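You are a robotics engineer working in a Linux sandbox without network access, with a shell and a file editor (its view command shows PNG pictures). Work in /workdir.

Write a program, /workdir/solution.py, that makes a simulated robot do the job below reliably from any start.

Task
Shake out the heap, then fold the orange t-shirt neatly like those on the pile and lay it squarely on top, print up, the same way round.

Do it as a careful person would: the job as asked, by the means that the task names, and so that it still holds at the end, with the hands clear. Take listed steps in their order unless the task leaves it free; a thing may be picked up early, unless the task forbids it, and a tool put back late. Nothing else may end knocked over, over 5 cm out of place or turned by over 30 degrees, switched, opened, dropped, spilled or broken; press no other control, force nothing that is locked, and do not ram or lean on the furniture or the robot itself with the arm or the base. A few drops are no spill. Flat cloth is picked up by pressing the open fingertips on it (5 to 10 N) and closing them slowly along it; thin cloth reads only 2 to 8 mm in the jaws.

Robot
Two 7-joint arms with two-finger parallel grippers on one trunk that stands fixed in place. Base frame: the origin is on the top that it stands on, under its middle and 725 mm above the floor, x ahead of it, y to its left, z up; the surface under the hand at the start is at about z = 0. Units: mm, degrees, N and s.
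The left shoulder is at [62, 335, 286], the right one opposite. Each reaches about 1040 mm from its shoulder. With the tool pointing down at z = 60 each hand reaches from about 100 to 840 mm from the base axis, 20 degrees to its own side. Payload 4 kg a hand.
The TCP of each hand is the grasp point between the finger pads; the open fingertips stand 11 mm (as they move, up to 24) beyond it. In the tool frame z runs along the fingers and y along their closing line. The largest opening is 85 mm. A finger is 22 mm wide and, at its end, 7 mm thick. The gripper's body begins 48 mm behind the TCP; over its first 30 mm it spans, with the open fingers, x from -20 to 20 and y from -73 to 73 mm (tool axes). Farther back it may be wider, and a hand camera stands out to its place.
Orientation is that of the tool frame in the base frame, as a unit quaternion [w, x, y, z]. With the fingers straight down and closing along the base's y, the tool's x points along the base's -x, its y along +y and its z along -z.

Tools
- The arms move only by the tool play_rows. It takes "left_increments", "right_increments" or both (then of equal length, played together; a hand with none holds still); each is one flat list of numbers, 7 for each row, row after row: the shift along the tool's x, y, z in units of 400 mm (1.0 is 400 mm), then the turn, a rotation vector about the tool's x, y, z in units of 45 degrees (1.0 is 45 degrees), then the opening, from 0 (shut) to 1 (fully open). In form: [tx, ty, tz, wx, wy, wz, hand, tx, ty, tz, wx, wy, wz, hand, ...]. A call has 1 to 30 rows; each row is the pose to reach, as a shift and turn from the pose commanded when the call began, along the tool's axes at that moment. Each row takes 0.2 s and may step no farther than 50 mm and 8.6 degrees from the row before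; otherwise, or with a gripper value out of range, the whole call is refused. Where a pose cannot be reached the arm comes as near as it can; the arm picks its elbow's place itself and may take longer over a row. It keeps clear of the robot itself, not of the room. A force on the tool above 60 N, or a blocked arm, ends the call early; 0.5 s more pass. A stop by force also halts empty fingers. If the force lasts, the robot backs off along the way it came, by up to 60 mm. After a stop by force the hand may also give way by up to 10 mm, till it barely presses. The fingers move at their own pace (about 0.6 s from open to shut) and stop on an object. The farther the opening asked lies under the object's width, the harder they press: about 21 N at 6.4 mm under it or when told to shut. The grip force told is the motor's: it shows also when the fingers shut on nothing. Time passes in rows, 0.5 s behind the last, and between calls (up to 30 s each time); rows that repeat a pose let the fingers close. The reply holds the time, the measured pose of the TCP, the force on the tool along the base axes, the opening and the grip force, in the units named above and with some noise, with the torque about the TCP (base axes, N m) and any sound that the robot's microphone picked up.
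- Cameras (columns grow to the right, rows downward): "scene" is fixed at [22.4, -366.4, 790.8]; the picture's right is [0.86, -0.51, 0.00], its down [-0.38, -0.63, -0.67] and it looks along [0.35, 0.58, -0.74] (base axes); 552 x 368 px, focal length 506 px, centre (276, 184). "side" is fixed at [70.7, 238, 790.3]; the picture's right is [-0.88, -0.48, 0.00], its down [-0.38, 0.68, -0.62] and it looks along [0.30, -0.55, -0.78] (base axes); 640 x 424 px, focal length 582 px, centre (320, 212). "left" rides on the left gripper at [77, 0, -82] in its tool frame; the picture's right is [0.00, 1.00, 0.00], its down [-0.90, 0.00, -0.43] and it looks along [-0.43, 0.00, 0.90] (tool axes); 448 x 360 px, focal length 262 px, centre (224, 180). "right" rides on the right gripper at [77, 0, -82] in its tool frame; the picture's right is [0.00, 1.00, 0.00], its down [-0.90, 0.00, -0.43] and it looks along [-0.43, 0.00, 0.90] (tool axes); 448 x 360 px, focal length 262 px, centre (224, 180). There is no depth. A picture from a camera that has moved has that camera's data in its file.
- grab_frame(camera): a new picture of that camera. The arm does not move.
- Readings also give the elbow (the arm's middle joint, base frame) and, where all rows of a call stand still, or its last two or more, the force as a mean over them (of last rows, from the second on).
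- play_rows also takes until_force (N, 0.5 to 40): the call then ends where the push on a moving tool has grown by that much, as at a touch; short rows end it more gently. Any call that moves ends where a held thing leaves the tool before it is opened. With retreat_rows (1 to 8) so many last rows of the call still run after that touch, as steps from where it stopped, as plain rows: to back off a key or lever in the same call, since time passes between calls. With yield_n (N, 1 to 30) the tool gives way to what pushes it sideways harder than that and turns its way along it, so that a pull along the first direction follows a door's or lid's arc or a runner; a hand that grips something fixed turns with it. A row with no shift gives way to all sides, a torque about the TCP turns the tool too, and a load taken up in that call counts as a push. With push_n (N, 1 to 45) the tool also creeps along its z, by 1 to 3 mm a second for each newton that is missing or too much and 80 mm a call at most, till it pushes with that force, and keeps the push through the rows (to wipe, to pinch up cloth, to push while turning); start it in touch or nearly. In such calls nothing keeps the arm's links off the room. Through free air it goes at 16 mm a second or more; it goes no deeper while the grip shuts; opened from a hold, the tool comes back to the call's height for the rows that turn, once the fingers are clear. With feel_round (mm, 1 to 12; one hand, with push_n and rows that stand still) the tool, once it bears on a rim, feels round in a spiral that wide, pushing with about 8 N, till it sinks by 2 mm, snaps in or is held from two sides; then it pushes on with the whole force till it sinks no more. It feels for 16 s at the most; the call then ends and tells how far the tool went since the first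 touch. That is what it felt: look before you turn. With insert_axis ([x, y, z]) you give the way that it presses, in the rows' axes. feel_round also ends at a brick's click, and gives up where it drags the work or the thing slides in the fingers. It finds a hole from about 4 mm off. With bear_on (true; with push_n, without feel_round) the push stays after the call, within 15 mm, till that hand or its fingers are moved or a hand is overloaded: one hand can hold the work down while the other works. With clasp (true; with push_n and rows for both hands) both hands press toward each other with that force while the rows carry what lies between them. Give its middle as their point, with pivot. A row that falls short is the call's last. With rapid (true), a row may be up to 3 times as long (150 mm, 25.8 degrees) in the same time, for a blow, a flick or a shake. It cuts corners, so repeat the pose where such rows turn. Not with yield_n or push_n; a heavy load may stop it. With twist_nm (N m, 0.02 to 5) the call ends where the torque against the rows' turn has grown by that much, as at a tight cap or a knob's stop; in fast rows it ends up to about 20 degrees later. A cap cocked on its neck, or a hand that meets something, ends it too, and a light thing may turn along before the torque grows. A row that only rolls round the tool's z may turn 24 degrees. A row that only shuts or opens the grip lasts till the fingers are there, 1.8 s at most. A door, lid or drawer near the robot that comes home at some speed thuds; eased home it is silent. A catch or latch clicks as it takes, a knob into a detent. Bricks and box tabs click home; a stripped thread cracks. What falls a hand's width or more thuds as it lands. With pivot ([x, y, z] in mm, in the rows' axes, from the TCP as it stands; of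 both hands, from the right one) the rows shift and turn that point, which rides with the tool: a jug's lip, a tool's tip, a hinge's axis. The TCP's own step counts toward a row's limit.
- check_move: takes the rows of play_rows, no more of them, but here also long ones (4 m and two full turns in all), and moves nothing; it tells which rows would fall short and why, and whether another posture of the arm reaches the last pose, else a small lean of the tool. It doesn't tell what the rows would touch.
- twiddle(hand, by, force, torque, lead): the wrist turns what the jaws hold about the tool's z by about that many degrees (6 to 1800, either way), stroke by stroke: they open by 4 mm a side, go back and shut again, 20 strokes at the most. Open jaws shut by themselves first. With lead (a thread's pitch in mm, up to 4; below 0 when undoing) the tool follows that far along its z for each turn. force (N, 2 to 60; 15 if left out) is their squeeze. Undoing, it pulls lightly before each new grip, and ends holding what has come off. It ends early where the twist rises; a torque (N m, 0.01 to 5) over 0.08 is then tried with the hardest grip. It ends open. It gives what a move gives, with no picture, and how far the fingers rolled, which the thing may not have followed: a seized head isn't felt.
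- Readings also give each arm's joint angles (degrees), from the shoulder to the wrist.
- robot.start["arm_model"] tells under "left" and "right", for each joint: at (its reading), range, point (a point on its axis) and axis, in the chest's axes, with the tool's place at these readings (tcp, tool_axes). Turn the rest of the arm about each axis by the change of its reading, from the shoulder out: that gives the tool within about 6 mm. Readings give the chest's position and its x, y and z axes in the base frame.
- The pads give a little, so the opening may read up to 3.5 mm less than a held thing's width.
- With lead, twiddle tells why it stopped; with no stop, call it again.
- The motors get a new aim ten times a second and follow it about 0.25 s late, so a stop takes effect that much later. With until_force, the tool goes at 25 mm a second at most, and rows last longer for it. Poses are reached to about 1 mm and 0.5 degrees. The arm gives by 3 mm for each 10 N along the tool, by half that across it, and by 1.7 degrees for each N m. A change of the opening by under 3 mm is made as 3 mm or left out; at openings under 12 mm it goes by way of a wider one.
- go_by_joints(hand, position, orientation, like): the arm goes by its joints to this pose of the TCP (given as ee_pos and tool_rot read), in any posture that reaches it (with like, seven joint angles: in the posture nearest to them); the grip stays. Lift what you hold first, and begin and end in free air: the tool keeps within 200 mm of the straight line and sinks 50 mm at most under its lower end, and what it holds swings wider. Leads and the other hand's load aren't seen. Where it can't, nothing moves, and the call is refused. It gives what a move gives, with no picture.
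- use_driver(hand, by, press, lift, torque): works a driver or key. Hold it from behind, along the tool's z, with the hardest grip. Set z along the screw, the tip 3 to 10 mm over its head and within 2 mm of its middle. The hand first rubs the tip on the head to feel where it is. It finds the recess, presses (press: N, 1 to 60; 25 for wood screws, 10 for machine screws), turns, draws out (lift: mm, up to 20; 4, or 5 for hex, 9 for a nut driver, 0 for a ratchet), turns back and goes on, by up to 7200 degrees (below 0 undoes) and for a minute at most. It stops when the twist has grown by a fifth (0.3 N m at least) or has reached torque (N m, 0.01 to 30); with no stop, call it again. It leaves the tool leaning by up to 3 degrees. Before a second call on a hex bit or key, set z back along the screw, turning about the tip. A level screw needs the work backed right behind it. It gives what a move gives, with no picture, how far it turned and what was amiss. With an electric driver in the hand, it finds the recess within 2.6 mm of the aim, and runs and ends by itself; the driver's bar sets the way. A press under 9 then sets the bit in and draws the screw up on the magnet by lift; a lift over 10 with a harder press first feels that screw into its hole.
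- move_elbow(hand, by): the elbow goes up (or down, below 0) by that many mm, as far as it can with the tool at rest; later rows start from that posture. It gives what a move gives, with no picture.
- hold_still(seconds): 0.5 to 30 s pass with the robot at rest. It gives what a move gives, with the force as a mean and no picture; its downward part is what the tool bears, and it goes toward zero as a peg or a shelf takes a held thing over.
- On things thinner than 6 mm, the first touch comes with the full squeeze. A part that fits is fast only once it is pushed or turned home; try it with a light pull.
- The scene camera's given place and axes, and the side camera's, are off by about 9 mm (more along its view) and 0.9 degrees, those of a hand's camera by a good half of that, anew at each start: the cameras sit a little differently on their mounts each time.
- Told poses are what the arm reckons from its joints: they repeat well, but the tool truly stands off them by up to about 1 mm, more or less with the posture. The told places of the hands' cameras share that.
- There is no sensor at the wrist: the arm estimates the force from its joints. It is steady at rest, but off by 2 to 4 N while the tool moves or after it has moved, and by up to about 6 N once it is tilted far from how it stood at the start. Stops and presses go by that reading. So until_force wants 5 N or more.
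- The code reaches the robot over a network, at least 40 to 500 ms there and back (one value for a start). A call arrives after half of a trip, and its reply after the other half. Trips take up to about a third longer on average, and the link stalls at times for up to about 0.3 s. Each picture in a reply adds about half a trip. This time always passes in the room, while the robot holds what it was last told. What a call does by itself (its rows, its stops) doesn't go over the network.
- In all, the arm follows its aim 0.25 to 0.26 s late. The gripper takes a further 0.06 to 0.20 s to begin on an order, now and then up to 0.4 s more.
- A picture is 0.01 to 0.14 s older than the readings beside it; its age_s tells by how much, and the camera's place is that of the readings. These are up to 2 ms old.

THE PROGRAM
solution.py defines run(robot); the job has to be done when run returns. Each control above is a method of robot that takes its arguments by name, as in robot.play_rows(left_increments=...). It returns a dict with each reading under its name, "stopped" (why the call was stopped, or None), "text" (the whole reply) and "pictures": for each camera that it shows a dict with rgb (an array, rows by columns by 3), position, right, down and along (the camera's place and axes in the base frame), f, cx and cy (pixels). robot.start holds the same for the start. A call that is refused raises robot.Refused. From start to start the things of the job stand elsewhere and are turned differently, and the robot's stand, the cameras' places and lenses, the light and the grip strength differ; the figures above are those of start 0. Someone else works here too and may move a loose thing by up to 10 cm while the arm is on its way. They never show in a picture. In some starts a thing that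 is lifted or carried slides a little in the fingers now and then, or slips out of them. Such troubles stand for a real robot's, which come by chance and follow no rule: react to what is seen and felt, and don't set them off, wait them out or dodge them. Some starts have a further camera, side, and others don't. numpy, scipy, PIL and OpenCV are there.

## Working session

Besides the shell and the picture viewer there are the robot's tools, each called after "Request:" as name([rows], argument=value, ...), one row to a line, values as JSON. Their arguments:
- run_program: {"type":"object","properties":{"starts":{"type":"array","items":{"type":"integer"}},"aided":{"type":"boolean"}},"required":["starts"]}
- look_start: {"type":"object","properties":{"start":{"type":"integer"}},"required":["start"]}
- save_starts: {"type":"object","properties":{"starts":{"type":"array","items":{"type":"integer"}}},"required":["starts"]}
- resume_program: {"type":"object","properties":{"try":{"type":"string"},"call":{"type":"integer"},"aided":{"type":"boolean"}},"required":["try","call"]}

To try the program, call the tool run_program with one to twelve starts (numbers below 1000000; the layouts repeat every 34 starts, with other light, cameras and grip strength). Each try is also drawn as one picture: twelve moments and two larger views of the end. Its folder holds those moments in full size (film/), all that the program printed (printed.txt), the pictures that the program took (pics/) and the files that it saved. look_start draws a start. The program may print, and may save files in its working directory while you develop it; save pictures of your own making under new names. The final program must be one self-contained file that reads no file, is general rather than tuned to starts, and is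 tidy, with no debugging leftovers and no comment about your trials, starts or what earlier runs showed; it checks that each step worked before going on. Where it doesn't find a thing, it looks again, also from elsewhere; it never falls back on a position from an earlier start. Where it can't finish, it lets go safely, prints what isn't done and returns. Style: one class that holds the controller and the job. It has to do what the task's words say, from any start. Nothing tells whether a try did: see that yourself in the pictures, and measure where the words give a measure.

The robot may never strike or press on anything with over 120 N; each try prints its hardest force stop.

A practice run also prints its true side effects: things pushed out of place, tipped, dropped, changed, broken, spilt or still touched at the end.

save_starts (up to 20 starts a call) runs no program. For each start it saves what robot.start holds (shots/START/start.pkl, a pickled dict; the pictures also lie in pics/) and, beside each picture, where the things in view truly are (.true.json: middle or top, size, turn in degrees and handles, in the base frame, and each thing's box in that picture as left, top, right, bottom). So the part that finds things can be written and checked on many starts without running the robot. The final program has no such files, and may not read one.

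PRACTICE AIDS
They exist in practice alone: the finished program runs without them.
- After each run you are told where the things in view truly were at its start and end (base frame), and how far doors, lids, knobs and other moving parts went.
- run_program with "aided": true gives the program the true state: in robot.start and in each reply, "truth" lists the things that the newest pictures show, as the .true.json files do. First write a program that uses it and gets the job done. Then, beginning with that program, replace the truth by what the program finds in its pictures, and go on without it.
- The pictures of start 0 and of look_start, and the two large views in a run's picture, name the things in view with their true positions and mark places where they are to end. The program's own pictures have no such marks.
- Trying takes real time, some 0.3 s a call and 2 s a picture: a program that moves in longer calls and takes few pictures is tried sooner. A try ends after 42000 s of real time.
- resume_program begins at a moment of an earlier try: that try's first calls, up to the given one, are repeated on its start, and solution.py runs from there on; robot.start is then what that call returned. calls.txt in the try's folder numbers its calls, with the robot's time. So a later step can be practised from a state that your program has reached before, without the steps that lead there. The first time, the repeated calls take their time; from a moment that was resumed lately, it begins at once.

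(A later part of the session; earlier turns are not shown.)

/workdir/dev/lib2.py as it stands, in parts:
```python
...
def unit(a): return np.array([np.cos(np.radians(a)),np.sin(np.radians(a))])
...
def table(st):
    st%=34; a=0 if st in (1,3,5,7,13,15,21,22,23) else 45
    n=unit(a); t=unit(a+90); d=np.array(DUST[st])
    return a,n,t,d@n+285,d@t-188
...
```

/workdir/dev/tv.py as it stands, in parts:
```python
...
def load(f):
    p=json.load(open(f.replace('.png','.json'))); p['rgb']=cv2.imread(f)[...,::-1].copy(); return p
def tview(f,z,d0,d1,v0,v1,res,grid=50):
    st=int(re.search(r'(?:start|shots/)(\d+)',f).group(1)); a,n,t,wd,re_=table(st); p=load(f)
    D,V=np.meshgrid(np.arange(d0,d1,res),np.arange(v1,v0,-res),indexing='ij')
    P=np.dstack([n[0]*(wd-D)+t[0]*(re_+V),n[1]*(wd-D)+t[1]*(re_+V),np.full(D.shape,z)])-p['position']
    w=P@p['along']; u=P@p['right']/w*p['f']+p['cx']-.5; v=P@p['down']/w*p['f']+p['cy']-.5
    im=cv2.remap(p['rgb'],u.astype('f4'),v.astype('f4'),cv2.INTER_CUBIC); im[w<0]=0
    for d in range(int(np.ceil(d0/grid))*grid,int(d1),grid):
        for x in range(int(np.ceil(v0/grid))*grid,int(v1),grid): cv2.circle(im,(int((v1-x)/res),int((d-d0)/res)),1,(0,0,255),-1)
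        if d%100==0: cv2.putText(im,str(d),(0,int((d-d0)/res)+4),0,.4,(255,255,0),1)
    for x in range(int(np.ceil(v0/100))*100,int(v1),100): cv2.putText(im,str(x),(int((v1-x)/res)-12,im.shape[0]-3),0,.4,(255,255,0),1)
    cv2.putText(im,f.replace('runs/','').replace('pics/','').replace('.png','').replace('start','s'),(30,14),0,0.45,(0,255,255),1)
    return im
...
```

View /workdir/dev/t.jpg

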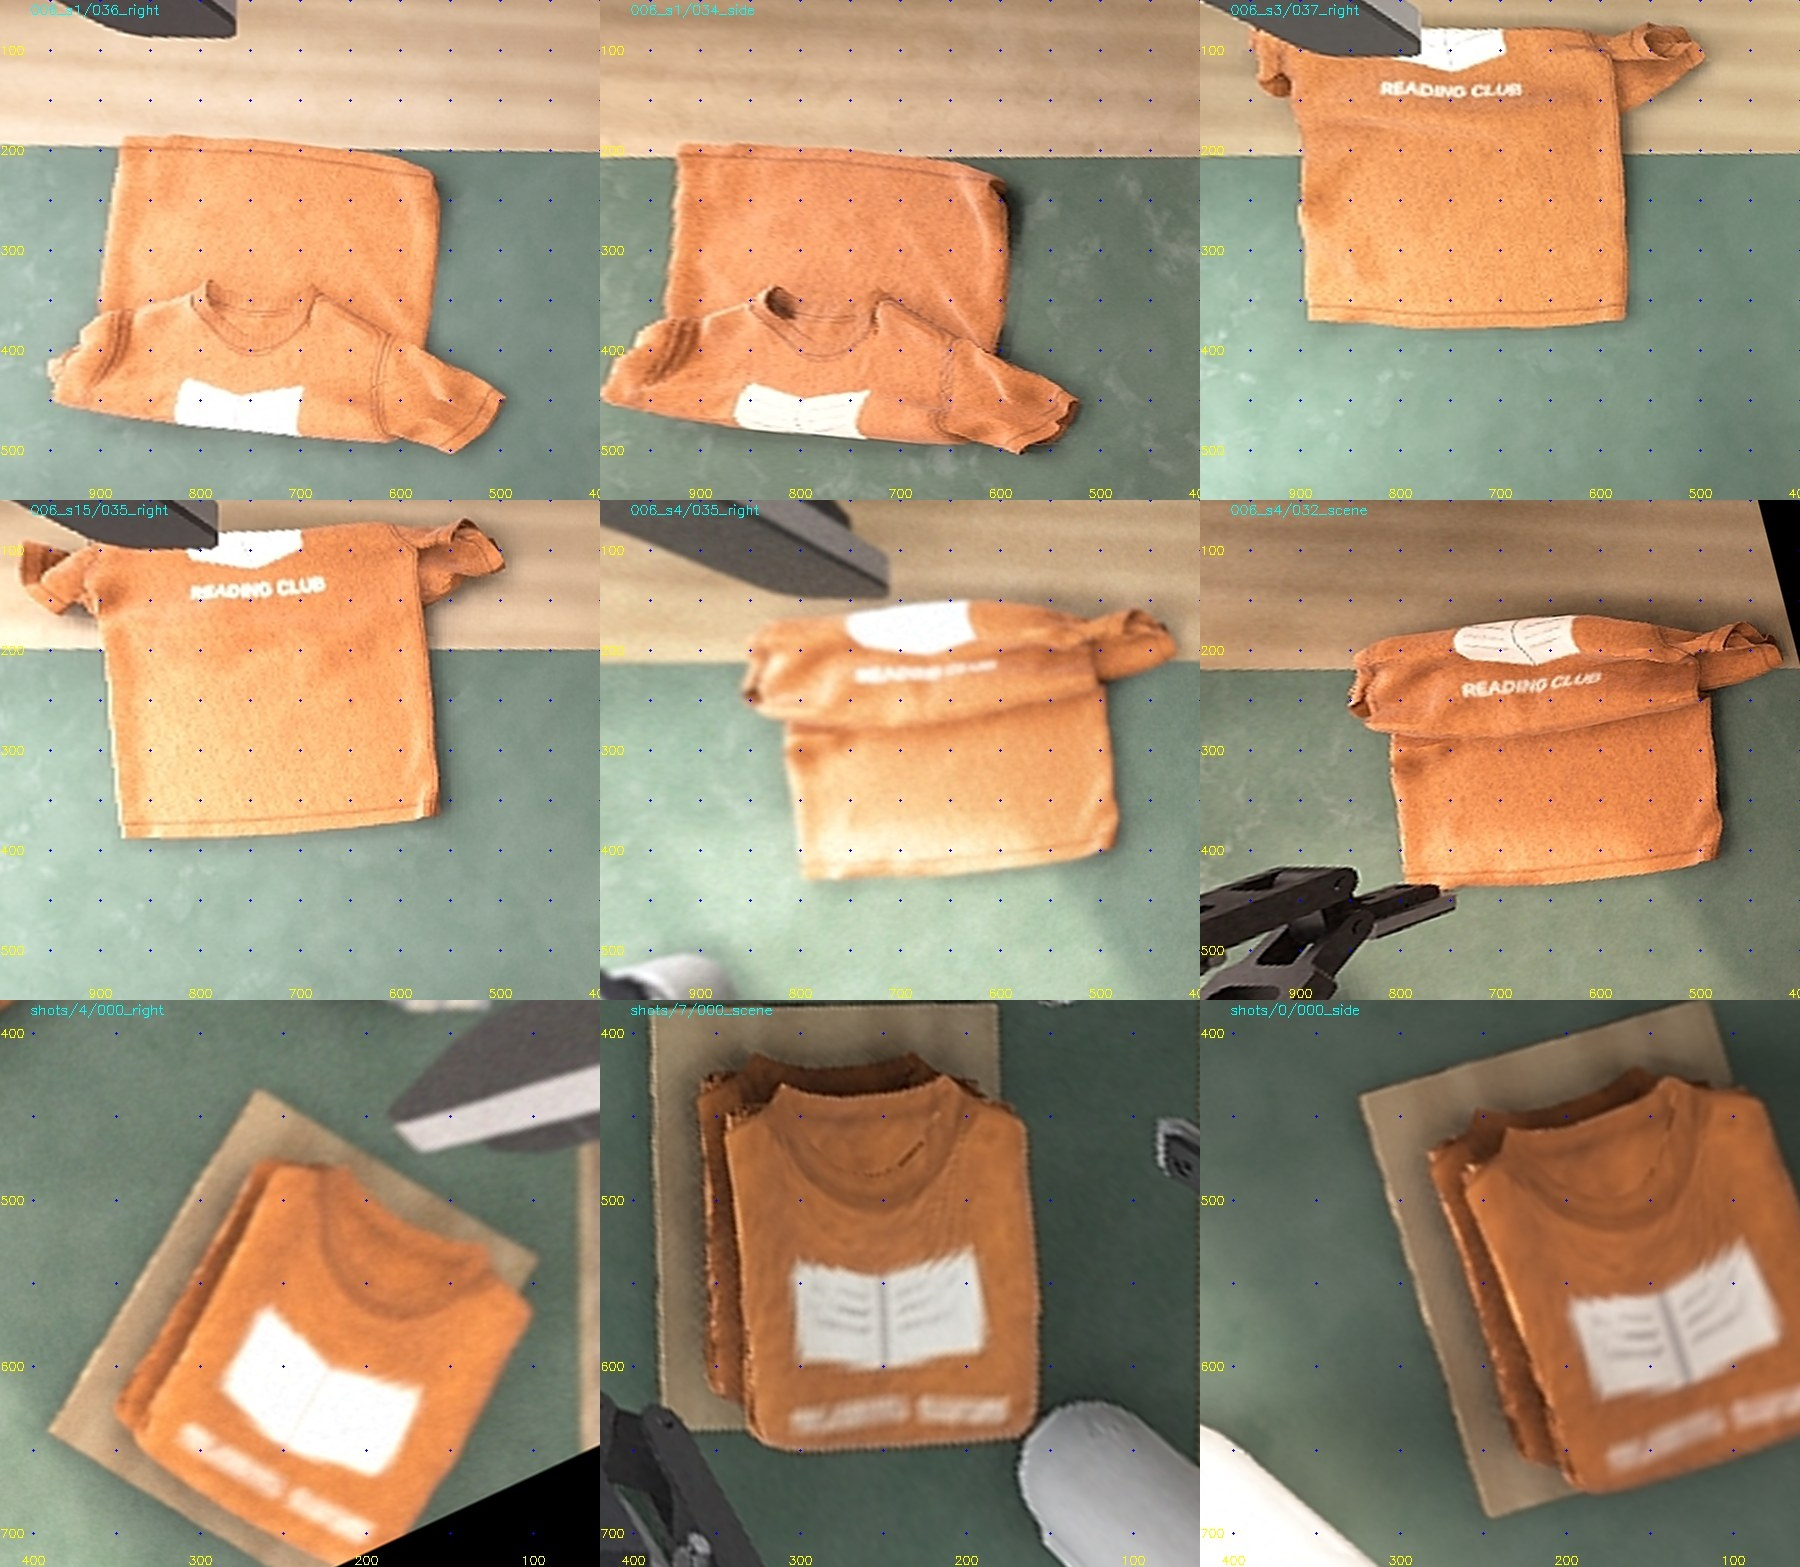

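```bash
cd /workdir; cat > dev/wv.py <<'E'
# views onto vertical planes of the table frame
import sys; sys.path.insert(0,'/workdir/dev')
from tv import *
def wview(f,d):
    st=int(re.search(r'(?:start|shots/)(\d+)',f).group(1)); a,n,t,wd,re_=table(st); p=load(f)
    Z,V=np.meshgrid(np.arange(350,0,-1.),np.arange(1050,600,-1.),indexing='ij')
    P=np.dstack([n[0]*(wd-d)+t[0]*(re_+V),n[1]*(wd-d)+t[1]*(re_+V),Z])-p['position']
    w=P@p['along']; u=P@p['right']/w*p['f']+p['cx']-.5; v=P@p['down']/w*p['f']+p['cy']-.5
    im=cv2.remap(p['rgb'],u.astype('f4'),v.astype('f4'),cv2.INTER_CUBIC)
    for z in range(50,350,50):
        for x in range(650,1050,50): cv2.circle(im,(1050-x,350-z),1,(0,0,255),-1); cv2.putText(im,str(x),(1050-x-12,345),0,.35,(255,0,0),1)
        cv2.putText(im,str(z),(0,354-z),0,.35,(255,0,0),1)
    cv2.putText(im,f'd={d}',(30,14),0,0.5,(255,0,0),1); return im
F=['shots/0/pics/000_scene.png','runs/006_start4/pics/032_scene.png','runs/006_start1/pics/034_side.png','shots/6/pics/000_side.png']
cv2.imwrite('dev/t.jpg',np.vstack([np.hstack([wview(f,d) for f in F]) for d in (0,55)])[...,::-1])
E
python3 dev/wv.py; python3 - <<'E'
import cv2,numpy as np
a=cv2.imread('/workdir/dev/t.jpg')
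b=np.hstack([cv2.resize(cv2.imread(f'/workdir/shots/{s}/pics/000_side.png'),(900,596)) for s in (8,21)])
cv2.imwrite('/workdir/dev/t.jpg',np.vstack([a,b]))
E
```

```text
(no output)
```

View /workdir/dev/t.jpg

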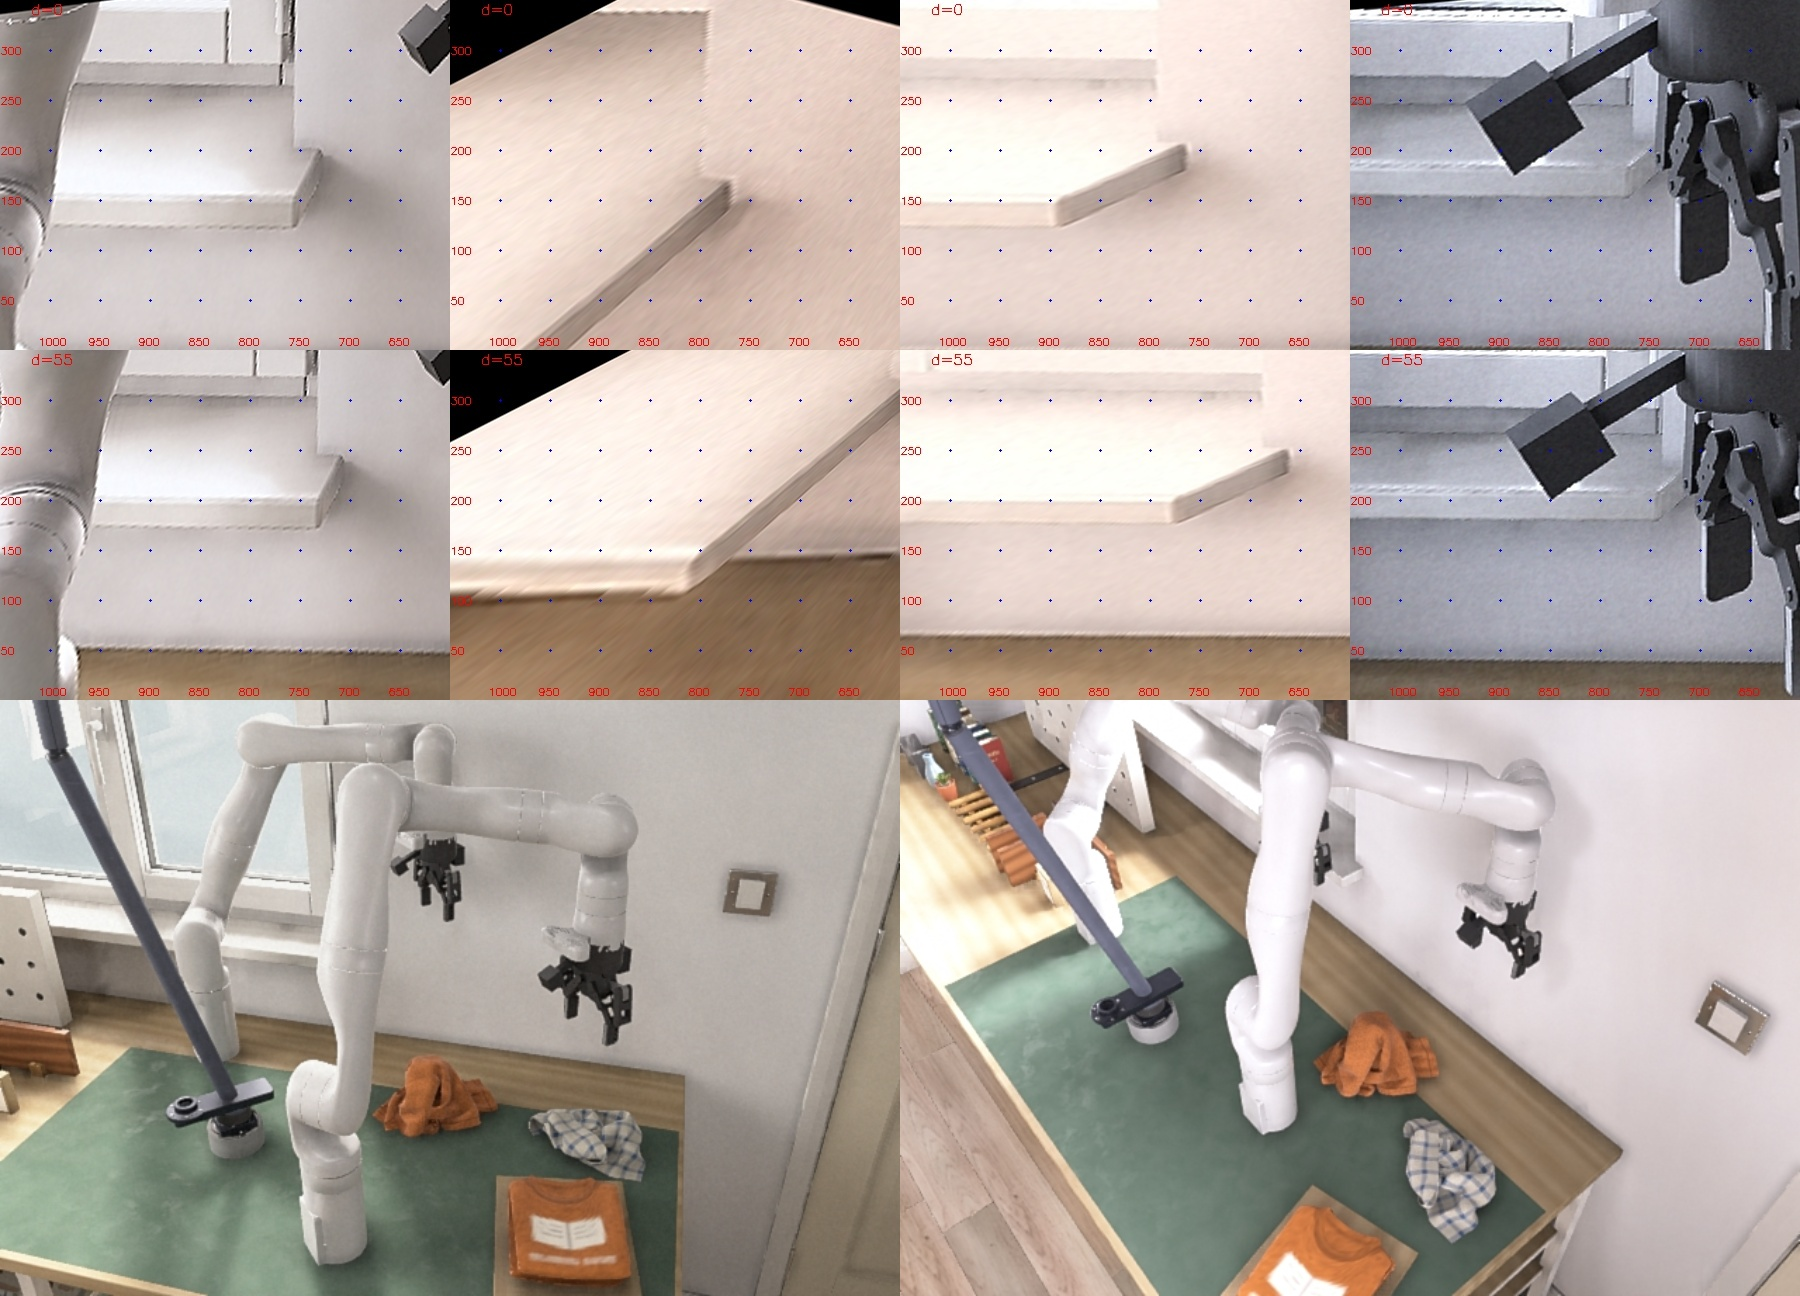

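```bash
cd /workdir; cat > dev/hv.py <<'E'
import sys; sys.path.insert(0,'/workdir/dev')
from tv import *; from lib2 import *
def hview(f,c,ax,z=3,R=150,res=.5):
    p=load(f); A,B=np.meshgrid(np.arange(-R,R,res),np.arange(R,-R,-res)); e=unit(ax); s=unit(ax+90)
    P=np.dstack([c[0]+A*e[0]+B*s[0],c[1]+A*e[1]+B*s[1],np.full(A.shape,z)])-p['position']
    w=P@p['along']; u=P@p['right']/w*p['f']+p['cx']-.5; v=P@p['down']/w*p['f']+p['cy']-.5
    im=cv2.remap(p['rgb'],u.astype('f4'),v.astype('f4'),cv2.INTER_CUBIC)
    for a in range(-150,150,25):
        for b in range(-150,150,25): cv2.circle(im,(int((a+R)/res),int((R-b)/res)),2 if a%50==0 and b%50==0 else 1,(0,0,255),-1)
    for a,b in ((-31,-73),(111,0),(-93,-15),(58,65)): cv2.circle(im,(int((a+R)/res),int((R-b)/res)),5,(255,0,255),2)
    return im
c=(469,-149); ax=-21
F=['runs/005_start4/pics/%s.png'%n for n in ('005_right','009_right','012_right','014_right','016_right')]+['runs/006_start4/pics/005_left.png']
import glob; F[-1]=sorted(glob.glob('runs/006_start4/pics/*left.png'))[1]
ims=[hview(f,c,ax) for f in F]
cv2.imwrite('dev/t.jpg',np.vstack([np.hstack(ims[:3]),np.hstack(ims[3:])])[...,::-1])
E
python3 dev/hv.py
```

```text
(no output)
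```

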